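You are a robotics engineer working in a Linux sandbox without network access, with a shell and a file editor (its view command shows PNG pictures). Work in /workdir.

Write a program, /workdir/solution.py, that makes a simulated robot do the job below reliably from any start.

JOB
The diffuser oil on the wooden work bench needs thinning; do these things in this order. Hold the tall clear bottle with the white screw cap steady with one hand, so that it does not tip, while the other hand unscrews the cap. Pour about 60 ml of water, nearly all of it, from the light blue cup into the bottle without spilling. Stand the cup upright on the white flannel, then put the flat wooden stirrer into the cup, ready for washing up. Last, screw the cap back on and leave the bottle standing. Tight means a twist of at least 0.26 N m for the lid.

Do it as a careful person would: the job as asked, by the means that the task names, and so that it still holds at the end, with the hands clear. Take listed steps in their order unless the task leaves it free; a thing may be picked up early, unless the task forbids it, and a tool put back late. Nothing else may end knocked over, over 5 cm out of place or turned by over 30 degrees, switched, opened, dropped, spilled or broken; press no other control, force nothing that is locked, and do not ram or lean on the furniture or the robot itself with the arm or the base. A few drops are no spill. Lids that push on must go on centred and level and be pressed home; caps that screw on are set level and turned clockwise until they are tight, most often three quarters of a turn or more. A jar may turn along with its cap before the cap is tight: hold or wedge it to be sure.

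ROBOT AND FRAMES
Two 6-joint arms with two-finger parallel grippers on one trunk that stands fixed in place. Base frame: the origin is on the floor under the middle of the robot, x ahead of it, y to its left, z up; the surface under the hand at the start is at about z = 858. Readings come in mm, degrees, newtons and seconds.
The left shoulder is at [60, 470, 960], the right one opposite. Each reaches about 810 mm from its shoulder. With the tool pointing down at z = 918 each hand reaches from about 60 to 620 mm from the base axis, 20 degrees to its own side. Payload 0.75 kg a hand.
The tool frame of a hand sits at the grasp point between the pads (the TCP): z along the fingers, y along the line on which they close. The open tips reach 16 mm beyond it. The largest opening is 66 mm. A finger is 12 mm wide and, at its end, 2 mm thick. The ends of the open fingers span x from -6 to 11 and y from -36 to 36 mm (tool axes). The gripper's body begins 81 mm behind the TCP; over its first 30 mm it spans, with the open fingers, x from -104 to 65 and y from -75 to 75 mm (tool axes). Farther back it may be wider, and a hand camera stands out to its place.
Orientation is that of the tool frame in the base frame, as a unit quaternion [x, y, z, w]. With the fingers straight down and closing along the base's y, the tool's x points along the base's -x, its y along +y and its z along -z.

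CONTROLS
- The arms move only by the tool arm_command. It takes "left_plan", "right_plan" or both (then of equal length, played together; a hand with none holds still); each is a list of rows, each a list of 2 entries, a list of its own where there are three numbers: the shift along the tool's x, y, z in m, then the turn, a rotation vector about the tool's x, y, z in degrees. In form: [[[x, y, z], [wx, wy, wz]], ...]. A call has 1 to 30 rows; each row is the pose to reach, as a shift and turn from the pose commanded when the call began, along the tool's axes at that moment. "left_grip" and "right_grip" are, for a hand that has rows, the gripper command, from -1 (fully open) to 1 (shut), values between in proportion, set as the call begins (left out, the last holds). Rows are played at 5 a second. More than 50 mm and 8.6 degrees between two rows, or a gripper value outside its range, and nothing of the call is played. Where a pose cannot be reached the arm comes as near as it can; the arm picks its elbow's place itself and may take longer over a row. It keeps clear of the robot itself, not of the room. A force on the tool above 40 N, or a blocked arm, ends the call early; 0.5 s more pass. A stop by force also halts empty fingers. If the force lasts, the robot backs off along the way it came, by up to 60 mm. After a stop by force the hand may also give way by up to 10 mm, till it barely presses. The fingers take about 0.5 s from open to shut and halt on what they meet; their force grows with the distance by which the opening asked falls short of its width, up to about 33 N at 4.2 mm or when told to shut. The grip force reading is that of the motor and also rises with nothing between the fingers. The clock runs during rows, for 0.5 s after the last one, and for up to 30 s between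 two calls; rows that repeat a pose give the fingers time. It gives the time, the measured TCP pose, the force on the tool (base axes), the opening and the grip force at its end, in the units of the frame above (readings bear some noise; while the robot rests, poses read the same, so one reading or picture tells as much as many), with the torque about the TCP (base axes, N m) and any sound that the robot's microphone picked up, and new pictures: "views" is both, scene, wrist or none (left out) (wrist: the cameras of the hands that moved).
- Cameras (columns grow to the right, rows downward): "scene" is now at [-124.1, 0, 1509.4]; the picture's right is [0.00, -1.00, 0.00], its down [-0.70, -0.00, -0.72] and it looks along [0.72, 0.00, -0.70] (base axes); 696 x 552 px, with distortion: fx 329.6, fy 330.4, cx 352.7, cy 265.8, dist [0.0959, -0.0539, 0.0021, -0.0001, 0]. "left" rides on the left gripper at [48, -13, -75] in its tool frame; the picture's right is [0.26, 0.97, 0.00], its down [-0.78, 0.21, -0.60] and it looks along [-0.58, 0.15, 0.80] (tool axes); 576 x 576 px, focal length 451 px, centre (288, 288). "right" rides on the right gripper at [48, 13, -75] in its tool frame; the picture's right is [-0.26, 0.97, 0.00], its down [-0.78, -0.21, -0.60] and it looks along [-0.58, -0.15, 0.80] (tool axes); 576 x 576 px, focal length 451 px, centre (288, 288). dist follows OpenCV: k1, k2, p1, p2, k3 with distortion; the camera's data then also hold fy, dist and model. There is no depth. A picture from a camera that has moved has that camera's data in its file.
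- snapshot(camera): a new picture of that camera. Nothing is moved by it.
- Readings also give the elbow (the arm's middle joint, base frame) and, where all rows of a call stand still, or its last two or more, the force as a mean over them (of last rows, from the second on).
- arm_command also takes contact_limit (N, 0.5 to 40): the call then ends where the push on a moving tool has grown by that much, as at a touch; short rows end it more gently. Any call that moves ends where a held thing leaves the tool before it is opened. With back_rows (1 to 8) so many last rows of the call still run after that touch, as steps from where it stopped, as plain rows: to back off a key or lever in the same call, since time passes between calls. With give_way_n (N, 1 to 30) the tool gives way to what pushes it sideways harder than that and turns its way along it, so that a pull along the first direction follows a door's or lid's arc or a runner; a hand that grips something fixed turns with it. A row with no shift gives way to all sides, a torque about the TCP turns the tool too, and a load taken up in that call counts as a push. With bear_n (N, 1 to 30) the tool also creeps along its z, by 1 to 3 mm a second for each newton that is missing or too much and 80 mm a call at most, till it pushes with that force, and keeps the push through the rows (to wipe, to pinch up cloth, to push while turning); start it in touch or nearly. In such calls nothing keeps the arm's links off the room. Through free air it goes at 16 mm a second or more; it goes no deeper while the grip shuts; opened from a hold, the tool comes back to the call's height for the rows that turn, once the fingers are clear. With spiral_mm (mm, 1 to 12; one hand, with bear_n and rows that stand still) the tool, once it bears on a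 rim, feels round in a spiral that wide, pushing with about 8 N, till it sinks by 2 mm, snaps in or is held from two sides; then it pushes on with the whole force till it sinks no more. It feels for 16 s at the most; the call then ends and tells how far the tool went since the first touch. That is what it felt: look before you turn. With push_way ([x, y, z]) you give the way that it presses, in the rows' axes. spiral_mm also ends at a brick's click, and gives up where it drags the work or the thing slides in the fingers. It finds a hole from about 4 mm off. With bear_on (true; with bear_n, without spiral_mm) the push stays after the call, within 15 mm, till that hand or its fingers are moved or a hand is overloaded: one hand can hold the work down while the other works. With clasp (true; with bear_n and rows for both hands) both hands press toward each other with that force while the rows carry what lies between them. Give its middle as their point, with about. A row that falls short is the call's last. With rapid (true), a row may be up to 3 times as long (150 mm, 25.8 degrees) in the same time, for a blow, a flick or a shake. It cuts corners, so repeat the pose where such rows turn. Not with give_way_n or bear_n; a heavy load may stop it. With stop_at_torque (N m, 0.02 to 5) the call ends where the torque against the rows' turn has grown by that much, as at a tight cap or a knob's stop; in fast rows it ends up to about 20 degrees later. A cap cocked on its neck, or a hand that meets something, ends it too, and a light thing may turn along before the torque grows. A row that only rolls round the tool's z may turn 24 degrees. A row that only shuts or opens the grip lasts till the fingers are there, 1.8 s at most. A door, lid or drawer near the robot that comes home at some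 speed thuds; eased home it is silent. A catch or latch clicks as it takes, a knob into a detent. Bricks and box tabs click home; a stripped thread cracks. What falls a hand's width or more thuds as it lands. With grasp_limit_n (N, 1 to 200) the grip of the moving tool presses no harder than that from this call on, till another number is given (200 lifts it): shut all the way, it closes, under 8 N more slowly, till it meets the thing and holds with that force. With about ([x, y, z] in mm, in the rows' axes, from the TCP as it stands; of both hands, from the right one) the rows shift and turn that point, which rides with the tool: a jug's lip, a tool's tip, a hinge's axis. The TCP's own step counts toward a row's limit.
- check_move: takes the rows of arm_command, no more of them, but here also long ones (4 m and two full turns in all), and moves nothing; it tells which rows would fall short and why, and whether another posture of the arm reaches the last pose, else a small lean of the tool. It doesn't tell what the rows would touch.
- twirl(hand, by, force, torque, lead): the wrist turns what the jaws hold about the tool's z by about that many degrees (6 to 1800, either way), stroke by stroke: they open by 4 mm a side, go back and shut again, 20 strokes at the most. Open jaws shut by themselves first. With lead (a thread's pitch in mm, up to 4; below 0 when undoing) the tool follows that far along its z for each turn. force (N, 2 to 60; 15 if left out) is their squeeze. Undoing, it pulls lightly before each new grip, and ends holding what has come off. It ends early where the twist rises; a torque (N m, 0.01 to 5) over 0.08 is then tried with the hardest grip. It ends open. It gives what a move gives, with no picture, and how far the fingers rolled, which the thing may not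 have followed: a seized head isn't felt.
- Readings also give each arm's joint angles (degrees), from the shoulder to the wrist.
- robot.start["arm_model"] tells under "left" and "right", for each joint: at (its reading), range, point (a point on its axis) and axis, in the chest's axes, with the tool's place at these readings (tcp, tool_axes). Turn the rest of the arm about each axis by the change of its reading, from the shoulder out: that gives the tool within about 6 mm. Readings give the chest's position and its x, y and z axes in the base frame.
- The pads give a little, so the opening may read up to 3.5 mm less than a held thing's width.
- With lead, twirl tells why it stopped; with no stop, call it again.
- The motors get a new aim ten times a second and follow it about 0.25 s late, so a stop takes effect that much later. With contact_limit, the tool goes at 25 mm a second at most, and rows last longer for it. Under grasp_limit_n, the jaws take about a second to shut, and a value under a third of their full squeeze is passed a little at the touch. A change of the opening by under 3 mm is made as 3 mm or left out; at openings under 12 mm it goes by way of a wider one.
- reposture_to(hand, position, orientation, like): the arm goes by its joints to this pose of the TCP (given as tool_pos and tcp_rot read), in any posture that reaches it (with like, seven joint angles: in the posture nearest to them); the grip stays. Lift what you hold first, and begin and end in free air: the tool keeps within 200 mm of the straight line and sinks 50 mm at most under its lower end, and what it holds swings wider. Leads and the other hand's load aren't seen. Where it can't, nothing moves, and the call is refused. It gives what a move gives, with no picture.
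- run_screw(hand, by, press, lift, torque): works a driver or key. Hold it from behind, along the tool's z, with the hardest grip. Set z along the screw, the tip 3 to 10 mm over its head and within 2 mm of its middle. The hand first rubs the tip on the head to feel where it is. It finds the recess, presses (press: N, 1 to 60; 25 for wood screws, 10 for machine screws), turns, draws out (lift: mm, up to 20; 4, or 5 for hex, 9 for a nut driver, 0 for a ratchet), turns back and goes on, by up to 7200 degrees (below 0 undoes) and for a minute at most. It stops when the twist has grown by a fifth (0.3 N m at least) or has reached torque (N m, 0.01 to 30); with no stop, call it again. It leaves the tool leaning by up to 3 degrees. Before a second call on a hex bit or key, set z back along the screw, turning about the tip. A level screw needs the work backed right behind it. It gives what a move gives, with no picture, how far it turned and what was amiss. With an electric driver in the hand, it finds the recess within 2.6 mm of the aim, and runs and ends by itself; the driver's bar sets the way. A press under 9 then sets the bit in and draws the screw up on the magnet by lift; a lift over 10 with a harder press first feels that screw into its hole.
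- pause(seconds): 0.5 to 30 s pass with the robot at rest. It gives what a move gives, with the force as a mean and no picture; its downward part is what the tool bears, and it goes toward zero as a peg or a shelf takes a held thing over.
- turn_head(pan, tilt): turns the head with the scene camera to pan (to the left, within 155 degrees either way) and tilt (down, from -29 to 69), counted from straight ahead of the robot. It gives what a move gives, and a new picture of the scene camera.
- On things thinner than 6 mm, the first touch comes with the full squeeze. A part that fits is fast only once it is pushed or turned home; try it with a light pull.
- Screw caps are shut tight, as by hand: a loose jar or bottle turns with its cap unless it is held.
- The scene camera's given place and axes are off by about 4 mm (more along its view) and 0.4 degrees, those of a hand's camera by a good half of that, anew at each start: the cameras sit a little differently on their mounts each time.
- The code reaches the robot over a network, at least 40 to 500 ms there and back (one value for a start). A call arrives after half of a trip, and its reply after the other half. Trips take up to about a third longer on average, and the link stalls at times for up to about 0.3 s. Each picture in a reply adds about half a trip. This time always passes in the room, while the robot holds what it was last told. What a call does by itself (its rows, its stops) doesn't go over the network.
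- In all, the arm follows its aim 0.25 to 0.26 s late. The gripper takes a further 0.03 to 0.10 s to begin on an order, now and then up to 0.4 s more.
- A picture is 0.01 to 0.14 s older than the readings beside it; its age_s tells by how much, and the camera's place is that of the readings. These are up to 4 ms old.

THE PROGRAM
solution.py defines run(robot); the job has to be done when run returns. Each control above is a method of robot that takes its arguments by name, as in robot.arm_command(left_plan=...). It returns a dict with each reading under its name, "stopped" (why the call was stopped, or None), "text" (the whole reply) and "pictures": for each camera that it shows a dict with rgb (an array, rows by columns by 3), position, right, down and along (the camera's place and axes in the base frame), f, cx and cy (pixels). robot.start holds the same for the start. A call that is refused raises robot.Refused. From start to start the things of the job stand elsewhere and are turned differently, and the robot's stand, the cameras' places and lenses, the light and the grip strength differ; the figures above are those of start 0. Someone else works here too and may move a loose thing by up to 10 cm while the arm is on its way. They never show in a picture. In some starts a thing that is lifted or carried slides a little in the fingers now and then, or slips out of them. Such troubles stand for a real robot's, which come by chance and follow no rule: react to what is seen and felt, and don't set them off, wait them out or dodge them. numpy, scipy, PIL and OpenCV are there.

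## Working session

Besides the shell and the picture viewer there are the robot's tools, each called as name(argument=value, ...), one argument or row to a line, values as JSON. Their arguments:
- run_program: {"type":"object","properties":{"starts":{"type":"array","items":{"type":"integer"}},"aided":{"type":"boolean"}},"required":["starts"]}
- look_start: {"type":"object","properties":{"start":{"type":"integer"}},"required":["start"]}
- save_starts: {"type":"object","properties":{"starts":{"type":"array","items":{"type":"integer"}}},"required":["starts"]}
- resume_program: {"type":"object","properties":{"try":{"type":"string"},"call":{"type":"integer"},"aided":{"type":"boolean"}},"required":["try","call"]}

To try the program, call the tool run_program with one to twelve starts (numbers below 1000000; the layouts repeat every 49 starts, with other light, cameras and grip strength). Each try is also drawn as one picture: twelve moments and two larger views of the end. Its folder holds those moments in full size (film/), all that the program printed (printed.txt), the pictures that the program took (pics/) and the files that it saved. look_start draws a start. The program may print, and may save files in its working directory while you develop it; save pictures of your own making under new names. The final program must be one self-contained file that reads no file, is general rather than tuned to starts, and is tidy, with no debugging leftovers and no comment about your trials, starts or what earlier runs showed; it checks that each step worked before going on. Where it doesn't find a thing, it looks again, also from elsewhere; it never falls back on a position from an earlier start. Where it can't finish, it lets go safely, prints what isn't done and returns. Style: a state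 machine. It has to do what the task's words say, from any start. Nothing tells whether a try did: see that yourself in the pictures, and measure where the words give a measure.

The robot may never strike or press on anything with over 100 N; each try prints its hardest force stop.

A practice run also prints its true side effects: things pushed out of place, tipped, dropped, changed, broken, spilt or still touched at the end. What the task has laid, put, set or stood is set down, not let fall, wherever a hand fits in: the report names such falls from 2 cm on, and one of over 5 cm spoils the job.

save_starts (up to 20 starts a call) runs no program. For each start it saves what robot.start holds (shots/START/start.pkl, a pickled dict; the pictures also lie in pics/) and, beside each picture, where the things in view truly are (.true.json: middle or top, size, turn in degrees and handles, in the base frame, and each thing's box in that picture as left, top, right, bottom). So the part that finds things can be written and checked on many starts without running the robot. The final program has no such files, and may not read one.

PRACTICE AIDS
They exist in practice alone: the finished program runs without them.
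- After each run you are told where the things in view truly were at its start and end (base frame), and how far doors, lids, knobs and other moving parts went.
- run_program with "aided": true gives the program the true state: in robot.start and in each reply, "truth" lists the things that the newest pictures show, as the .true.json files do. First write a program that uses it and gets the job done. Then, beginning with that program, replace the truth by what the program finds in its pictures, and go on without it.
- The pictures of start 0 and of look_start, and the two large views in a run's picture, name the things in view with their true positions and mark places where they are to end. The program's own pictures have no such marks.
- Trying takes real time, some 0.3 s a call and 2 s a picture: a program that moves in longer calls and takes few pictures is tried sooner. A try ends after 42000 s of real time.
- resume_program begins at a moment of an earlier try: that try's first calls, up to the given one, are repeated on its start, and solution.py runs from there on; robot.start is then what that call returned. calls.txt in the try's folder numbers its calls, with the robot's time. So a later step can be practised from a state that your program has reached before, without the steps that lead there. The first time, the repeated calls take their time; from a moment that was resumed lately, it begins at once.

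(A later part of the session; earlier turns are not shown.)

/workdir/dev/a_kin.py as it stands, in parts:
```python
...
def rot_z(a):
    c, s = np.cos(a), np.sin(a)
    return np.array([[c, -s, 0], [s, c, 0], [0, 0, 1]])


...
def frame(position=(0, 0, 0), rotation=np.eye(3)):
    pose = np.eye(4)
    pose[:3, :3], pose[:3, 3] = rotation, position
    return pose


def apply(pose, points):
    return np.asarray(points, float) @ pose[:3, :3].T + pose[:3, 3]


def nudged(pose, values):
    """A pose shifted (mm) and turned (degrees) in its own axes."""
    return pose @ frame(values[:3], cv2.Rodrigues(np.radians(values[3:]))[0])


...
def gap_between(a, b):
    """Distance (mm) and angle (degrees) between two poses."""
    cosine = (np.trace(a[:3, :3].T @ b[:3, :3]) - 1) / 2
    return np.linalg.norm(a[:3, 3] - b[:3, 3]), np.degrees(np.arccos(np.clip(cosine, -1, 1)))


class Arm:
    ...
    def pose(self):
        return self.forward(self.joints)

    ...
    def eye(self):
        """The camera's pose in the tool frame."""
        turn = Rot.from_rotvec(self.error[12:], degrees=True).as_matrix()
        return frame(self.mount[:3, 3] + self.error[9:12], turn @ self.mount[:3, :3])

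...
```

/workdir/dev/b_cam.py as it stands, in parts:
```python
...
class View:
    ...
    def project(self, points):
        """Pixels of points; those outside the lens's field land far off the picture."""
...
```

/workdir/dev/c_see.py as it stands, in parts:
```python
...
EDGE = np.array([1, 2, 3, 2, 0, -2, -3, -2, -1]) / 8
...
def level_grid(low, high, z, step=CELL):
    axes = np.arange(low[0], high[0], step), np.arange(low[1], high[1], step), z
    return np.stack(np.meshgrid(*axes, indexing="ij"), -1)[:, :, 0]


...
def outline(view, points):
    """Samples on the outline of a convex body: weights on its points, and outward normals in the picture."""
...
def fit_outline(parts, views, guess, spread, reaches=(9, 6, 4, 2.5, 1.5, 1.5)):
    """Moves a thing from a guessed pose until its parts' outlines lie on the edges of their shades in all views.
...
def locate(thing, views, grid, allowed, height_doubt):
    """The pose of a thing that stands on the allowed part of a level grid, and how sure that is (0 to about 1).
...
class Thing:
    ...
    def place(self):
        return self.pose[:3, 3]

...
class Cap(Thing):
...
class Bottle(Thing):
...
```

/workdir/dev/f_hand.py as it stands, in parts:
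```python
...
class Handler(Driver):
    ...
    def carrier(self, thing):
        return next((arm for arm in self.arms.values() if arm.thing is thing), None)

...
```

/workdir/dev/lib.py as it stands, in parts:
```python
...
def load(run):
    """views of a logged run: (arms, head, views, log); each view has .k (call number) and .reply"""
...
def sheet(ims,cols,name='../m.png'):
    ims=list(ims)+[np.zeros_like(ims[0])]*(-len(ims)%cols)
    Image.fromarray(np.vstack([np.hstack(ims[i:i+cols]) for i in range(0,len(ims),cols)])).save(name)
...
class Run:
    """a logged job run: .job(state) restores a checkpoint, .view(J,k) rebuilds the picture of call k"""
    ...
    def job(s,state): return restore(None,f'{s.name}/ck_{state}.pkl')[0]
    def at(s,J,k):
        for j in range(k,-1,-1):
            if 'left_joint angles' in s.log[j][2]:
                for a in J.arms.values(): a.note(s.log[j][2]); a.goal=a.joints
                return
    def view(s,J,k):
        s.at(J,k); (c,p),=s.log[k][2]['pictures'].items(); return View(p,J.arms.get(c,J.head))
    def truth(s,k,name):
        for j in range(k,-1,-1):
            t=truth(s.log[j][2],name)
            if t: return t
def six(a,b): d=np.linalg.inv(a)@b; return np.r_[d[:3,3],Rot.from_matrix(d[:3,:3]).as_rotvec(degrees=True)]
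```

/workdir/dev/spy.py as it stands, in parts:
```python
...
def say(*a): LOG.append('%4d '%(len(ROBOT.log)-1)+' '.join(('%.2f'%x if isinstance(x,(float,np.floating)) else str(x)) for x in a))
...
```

View /workdir/m.png

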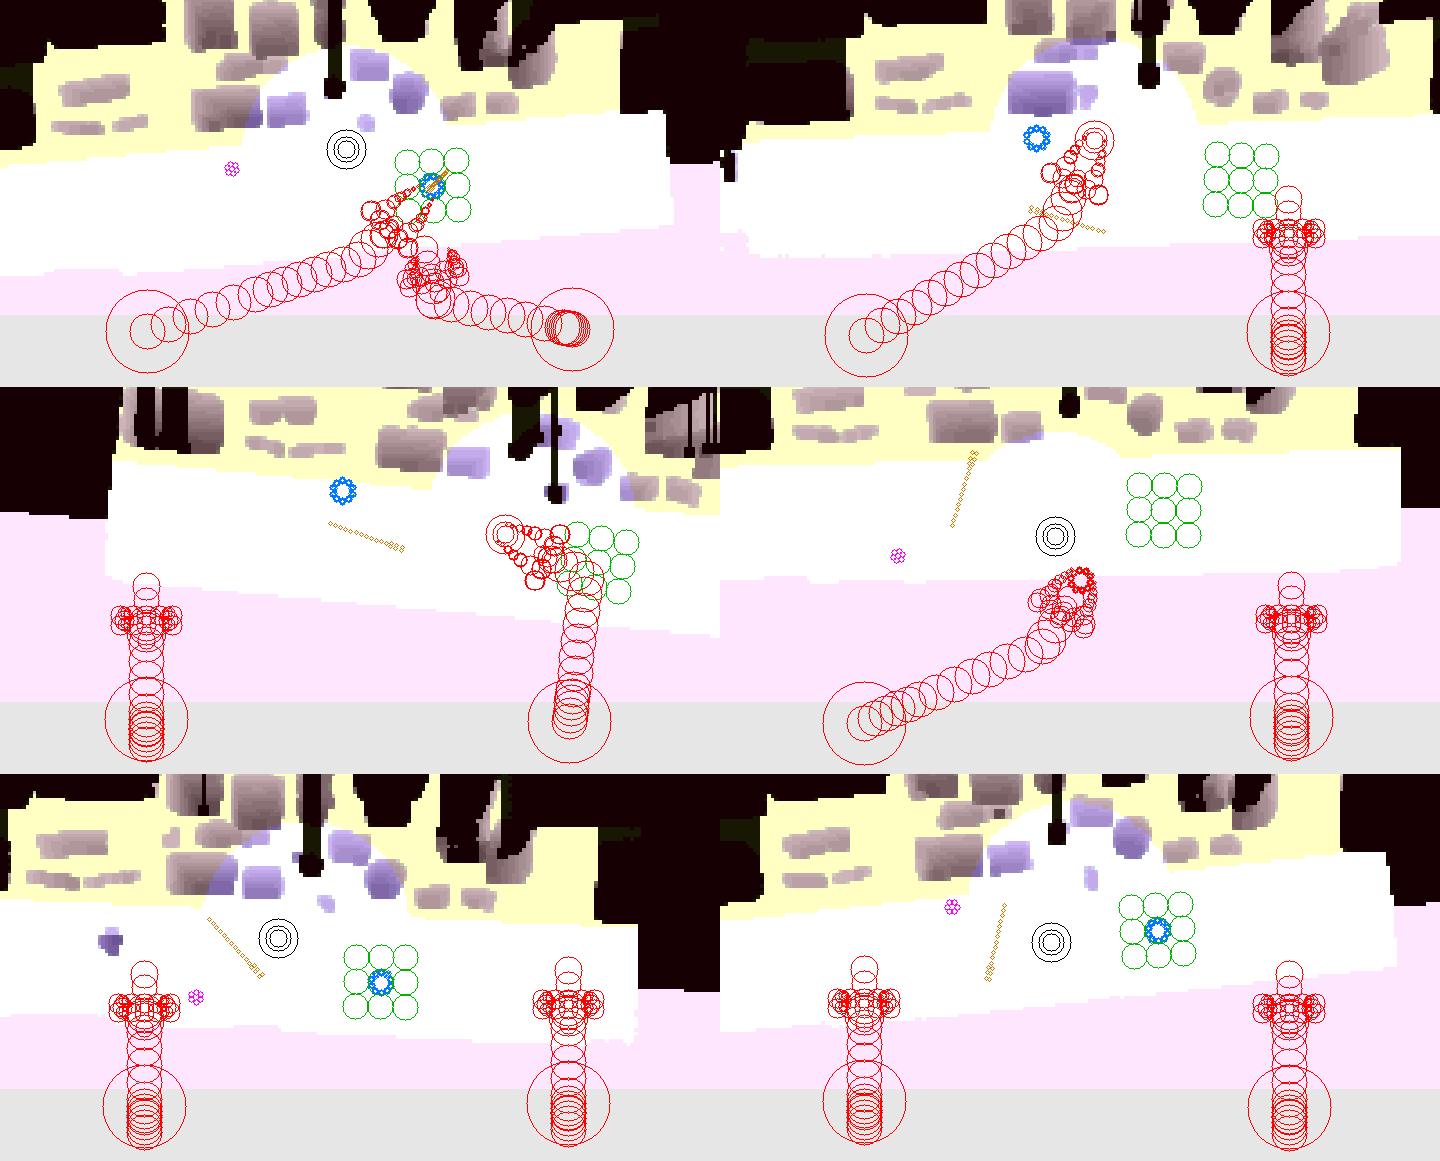

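```bash
cd /workdir/dev && python3 fits.py 030_start6 330 4 75 93 101 109
```

```text
(no output)
```

View /workdir/m.png

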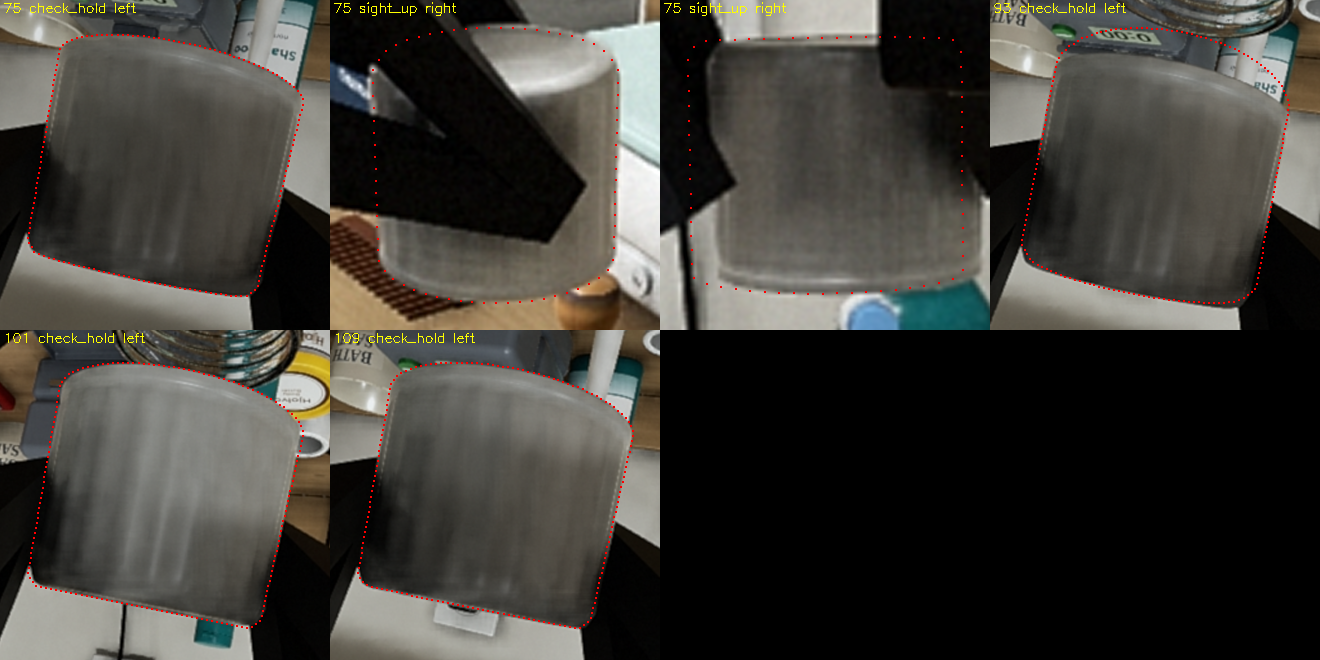

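```bash
cd /workdir/dev && cat > t12.py <<'E'
from lib import *
def cases():
    for run in ['030_start8','030_start6','030_start4','030_start10','028_start6','028_start8','028_start2']:
        R=Run(run); J=R.job('hook' if run[2]=='0' else 'set_cap_on'); F=pickle.load(open(f'/workdir/runs/{run}/fits.pkl','rb'))
        ks=[int(l.split()[0]) for l in open(f'/workdir/runs/{run}/say.txt') if 'sight_up held cap' in l]
        for k in ks:
            vs=[f for f in F if f[0]==k and f[1]=='sight_up'][-1][2]; views=[R.view(J,t[0]) for t,_ in vs]
            a,b=R.truth(k,'lid'),R.truth(k,'oil bottle')
            J.bottle.pose=frame([*b['centre'][:2],J.bottle.place[2]],J.bottle.pose[:3,:3])
            p=locate(J.bottle,views,level_grid(J.bottle.place-60,J.bottle.place+60,J.bottle.place[2]),1,2)[0]
            p=fit_outline(J.bottle.parts,views,p,[3,3,3,0,0,3],(3,2,1.5))[0]
            R.at(J,k); tool=views[0].carrier.other.pose
            yield run,J,views,frame(p[:3,3]+np.array(a['centre'])-b['centre']+[0,0,106.5-15],rot_z(np.arctan2(tool[1,2],tool[0,2]))),a['tilt']
def multi(thing, views, guess, spread, reaches=(2,1.5,1,1.5)):
    edges = [(shape, colours, EDGE) for shape in thing.shapes]
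    starts = [guess] + [fit_outline(thing.held_parts, views, guess, spread, r)[0] for r in ((4, 3, 2, 1.5), (12, 9, 6, 4, 2.5, 1.5))]
    starts+= [fit_outline(edges, views, guess, spread, (6,4, 3))[0]]
    fits = [fit_outline(edges, views, start, np.minimum(spread, 2), reaches) for start in starts]
    return max(fits, key=lambda fit: fit[1] - 0.006 * sum(gap_between(fit[0], guess)))
def multi2(thing, views, guess, spread, reaches=(2,1.5,1,1.5)):
    edges = [(shape, colours, EDGE) for shape in thing.shapes]
    best=multi(thing,views,guess,spread)
    fits=[best]+[fit_outline(edges, views, nudged(best[0],s*e*np.minimum(spread,2.5)), np.minimum(spread, 2), reaches) for e in np.eye(6)[:3] for s in (1,-1)]
    return max(fits, key=lambda fit: fit[1] - 0.006 * sum(gap_between(fit[0], guess)))
if __name__=='__main__':
  for run,J,views,T,tilt in cases():
    o=run[2:]+' t%d'%tilt
    for f in (fit_held,multi,multi2):
        rng=np.random.default_rng(1); E=[]
        for _ in range(12):
            p,s=f(J.cap,views,nudged(T,rng.normal(size=6)*[2,2,2.5,.7,.7,0]),[3,3,4,1,2,1]); E.append([*six(T,p)[:3],s])
        E=np.array(E); m=np.median(E,0); o+=' | %s s%.2f bad%d'%(m[:3],m[3],(np.hypot(*(E-m)[:,:2].T)>1.2).sum())
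    print(o)
E
python3 t12.py
```

```text
0_start8 t1 | [ 0.1 -0.5 -0.4] s0.53 bad0 | [ 0.  -0.5 -0.4] s0.53 bad0 | [-0.3 -0.6 -0.4] s0.54 bad0
0_start6 t1 | [ 0.8  1.5 -0.6] s0.67 bad0 | [ 0.7  1.5 -0.9] s0.70 bad0 | [ 0.7  1.6 -0.9] s0.71 bad2
0_start4 t1 | [-4.  -2.1  0.8] s0.57 bad0 | [-4.  -2.1  0.8] s0.57 bad0 | [-4.1 -2.1  0.8] s0.57 bad0
0_start10 t1 | [ 0.8  2.9 -0.2] s0.68 bad2 | [0.8 0.6 0.1] s0.69 bad1 | [0.8 0.6 0.2] s0.69 bad1
8_start6 t0 | [ 0.4  1.3 -0.4] s0.50 bad3 | [ 0.6  1.8 -0.7] s0.53 bad4 | [ 0.6  3.4 -0.9] s0.58 bad5
8_start8 t1 | [ 0.7 -1.  -1. ] s0.48 bad0 | [ 0.7 -1.1 -1. ] s0.48 bad0 | [ 0.7 -1.1 -1. ] s0.49 bad0
8_start8 t19 | [-1.6  0.2 -2.2] s0.36 bad2 | [-1.7  0.1 -1.9] s0.38 bad2 | [-1.3 -0.  -2. ] s0.39 bad2
8_start8 t8 | [-1.5 -1.2 -1.2] s0.50 bad0 | [-1.5 -1.2 -1.2] s0.50 bad0 | [-1.5 -1.2 -1.3] s0.50 bad1
8_start2 t6 | [2.2 1.5 2.1] s0.65 bad0 | [2.2 1.5 2.1] s0.65 bad0 | [2.2 1.5 2.1] s0.65 bad0
```

```bash
cd /workdir/dev && cat > t.py <<'E'
from t12 import *
ims=[]
for run,J,views,T,tilt in itertools.islice(cases(),1,5):
    p,s=multi(J.cap,views,T,[3,3,4,1,2,1]); print(run,np.degrees(np.arccos(views[0].pose[:3,2]@views[1].pose[:3,2])).round(),[np.linalg.norm(v.origin-T[:3,3]).round() for v in views])
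    b=locate(J.bottle,views,level_grid(J.bottle.place-60,J.bottle.place+60,J.bottle.place[2]),1,2)[0]
    for v in views:
        img=v.rgb.copy(); c=v.project(T[:3,3]-[0,0,75]); r=451*130/np.linalg.norm(v.origin-T[:3,3]); S=350; sc=S/2/r; M=np.array([[sc,0,S/2-sc*c[0]],[0,sc,S/2-sc*c[1]]]); o=cv2.warpAffine(img,M,(S,S),flags=2)
        for pts in [apply(p,Cap.SHAPE),apply(b,Bottle.COLLAR),apply(b,Bottle.LABEL)]:
            for q in v.project(outline(v,pts)[0]@pts)*sc+M[:,2]: cv2.circle(o,(int(round(q[0])),int(round(q[1]))),0,(255,0,0),-1)
        ims.append(o)
sheet(ims,4)
E
python3 t.py
```

```text
030_start6 60.0 [np.float64(223.0), np.float64(237.0)]
030_start4 51.0 [np.float64(239.0), np.float64(238.0)]
030_start10 60.0 [np.float64(223.0), np.float64(238.0)]
028_start6 51.0 [np.float64(240.0), np.float64(238.0)]
```

View /workdir/m.png

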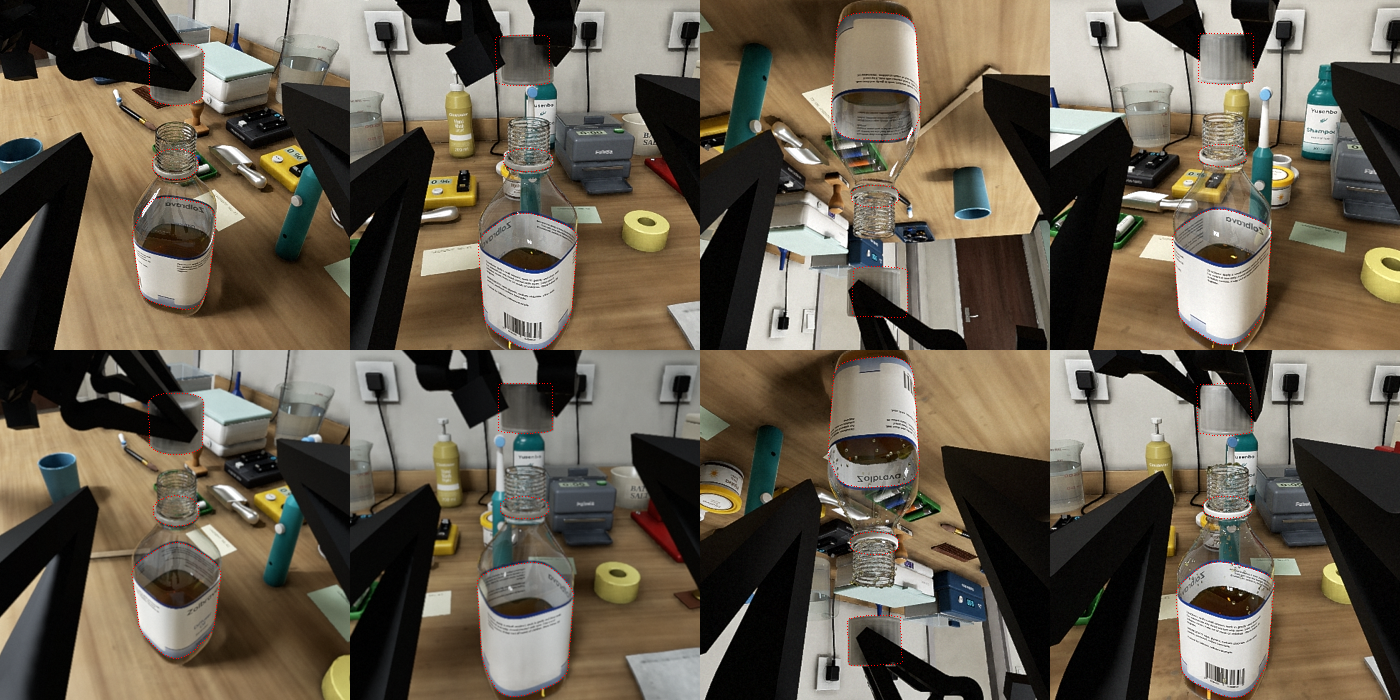

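```bash
cd /workdir/runs && for d in 025_* 026* 028_* 030_*; do echo "$d $(grep -m1 'straddle_cap held\|unscrew held' $d/say.txt | sed 's/.*cap \[/[/') $(grep -m1 'sight_up held cup' $d/say.txt| sed 's/.*cup//') $(grep -m1 'sight_up held stirrer' $d/say.txt| sed 's/.*stirrer//')"; done | sed 's/  */ /g'
```

```text
025_start1 [ 0.1 3.4 3.3 -0.1 0.5 -0. ] 0.76 [ 5.1 -1.7 -4.2 0.8 -2. 0.1] 0.96 
025_start16 [ 0.3 1.7 -0. -0.1 -0.2 0. ] 0.63 [ 2.1 -1.1 -0.8 0.2 -1.8 -0.2] 0.92 
025_start3 [-2.6 -0.2 -0.7 0.5 -0.4 -0. ] 0.70 [ 3.9 3.4 6.5 1.2 0.5 -0.1] 0.85 [ 0.5 -2.6 8. -0.4 0.3 0.7] 0.52
025_start9 
026_start3 
028_start10 [ 0.2 0.4 0.9 -0.1 0.2 0. ] 0.80 [-1.6 0.7 -0.9 -0.2 0.4 0.2] 0.90 
028_start17 [ 0.3 3.6 2.7 0.1 0.1 -0. ] 0.79 [ 0.4 -3.1 -1.7 -2.2 0.5 -0.1] 0.92 
028_start19 
028_start2 [-0.9 1.3 1.3 0.2 -0.4 0. ] 0.83 [ 0.7 -0.9 0.9 -1.5 -0.8 -0.2] 0.90 [-0. -0.7 -0.1 -0.7 0.2 -0.9] 0.35
028_start4 [ 0.4 1. 3.8 -0.3 0.4 -0. ] 0.82 [-0.1 1.7 -2.2 1.8 -0.6 0. ] 0.86 
028_start6 [-0.6 1.5 2.5 -0. -0. 0. ] 0.85 [ 0.4 -0.4 -1.2 -1.6 0.4 0. ] 0.90 [-0.2 -0.3 1.4 -0.3 0.1 -0.3] 0.55
028_start8 [-10.1 3.9 6.6 -0.5 -0.1 -0. ] 0.81 [-1.2 -4.3 2.6 -1.1 0.5 -0.3] 0.84 [-0.6 -1.3 1. -0.5 0.1 -0.4] 0.39
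028_start9 [-1. 1.7 -1.1 0.2 0.3 -0. ] 0.80 
030_start10 [-0.1 1.6 -0.1 0.3 0.3 0. ] 0.82 
030_start4 [ 0.9 2.3 2.9 -0.2 0.3 0. ] 0.84 
030_start6 [-0.6 1.6 1.7 0. 0.1 -0. ] 0.83 
030_start8 [ 0.2 0.6 2.3 0. -0.2 0. ] 0.82 grep: 026_start3/say.txt: No such file or directory
grep: 026_start3/say.txt: No such file or directory
grep: 026_start3/say.txt: No such file or directory
```

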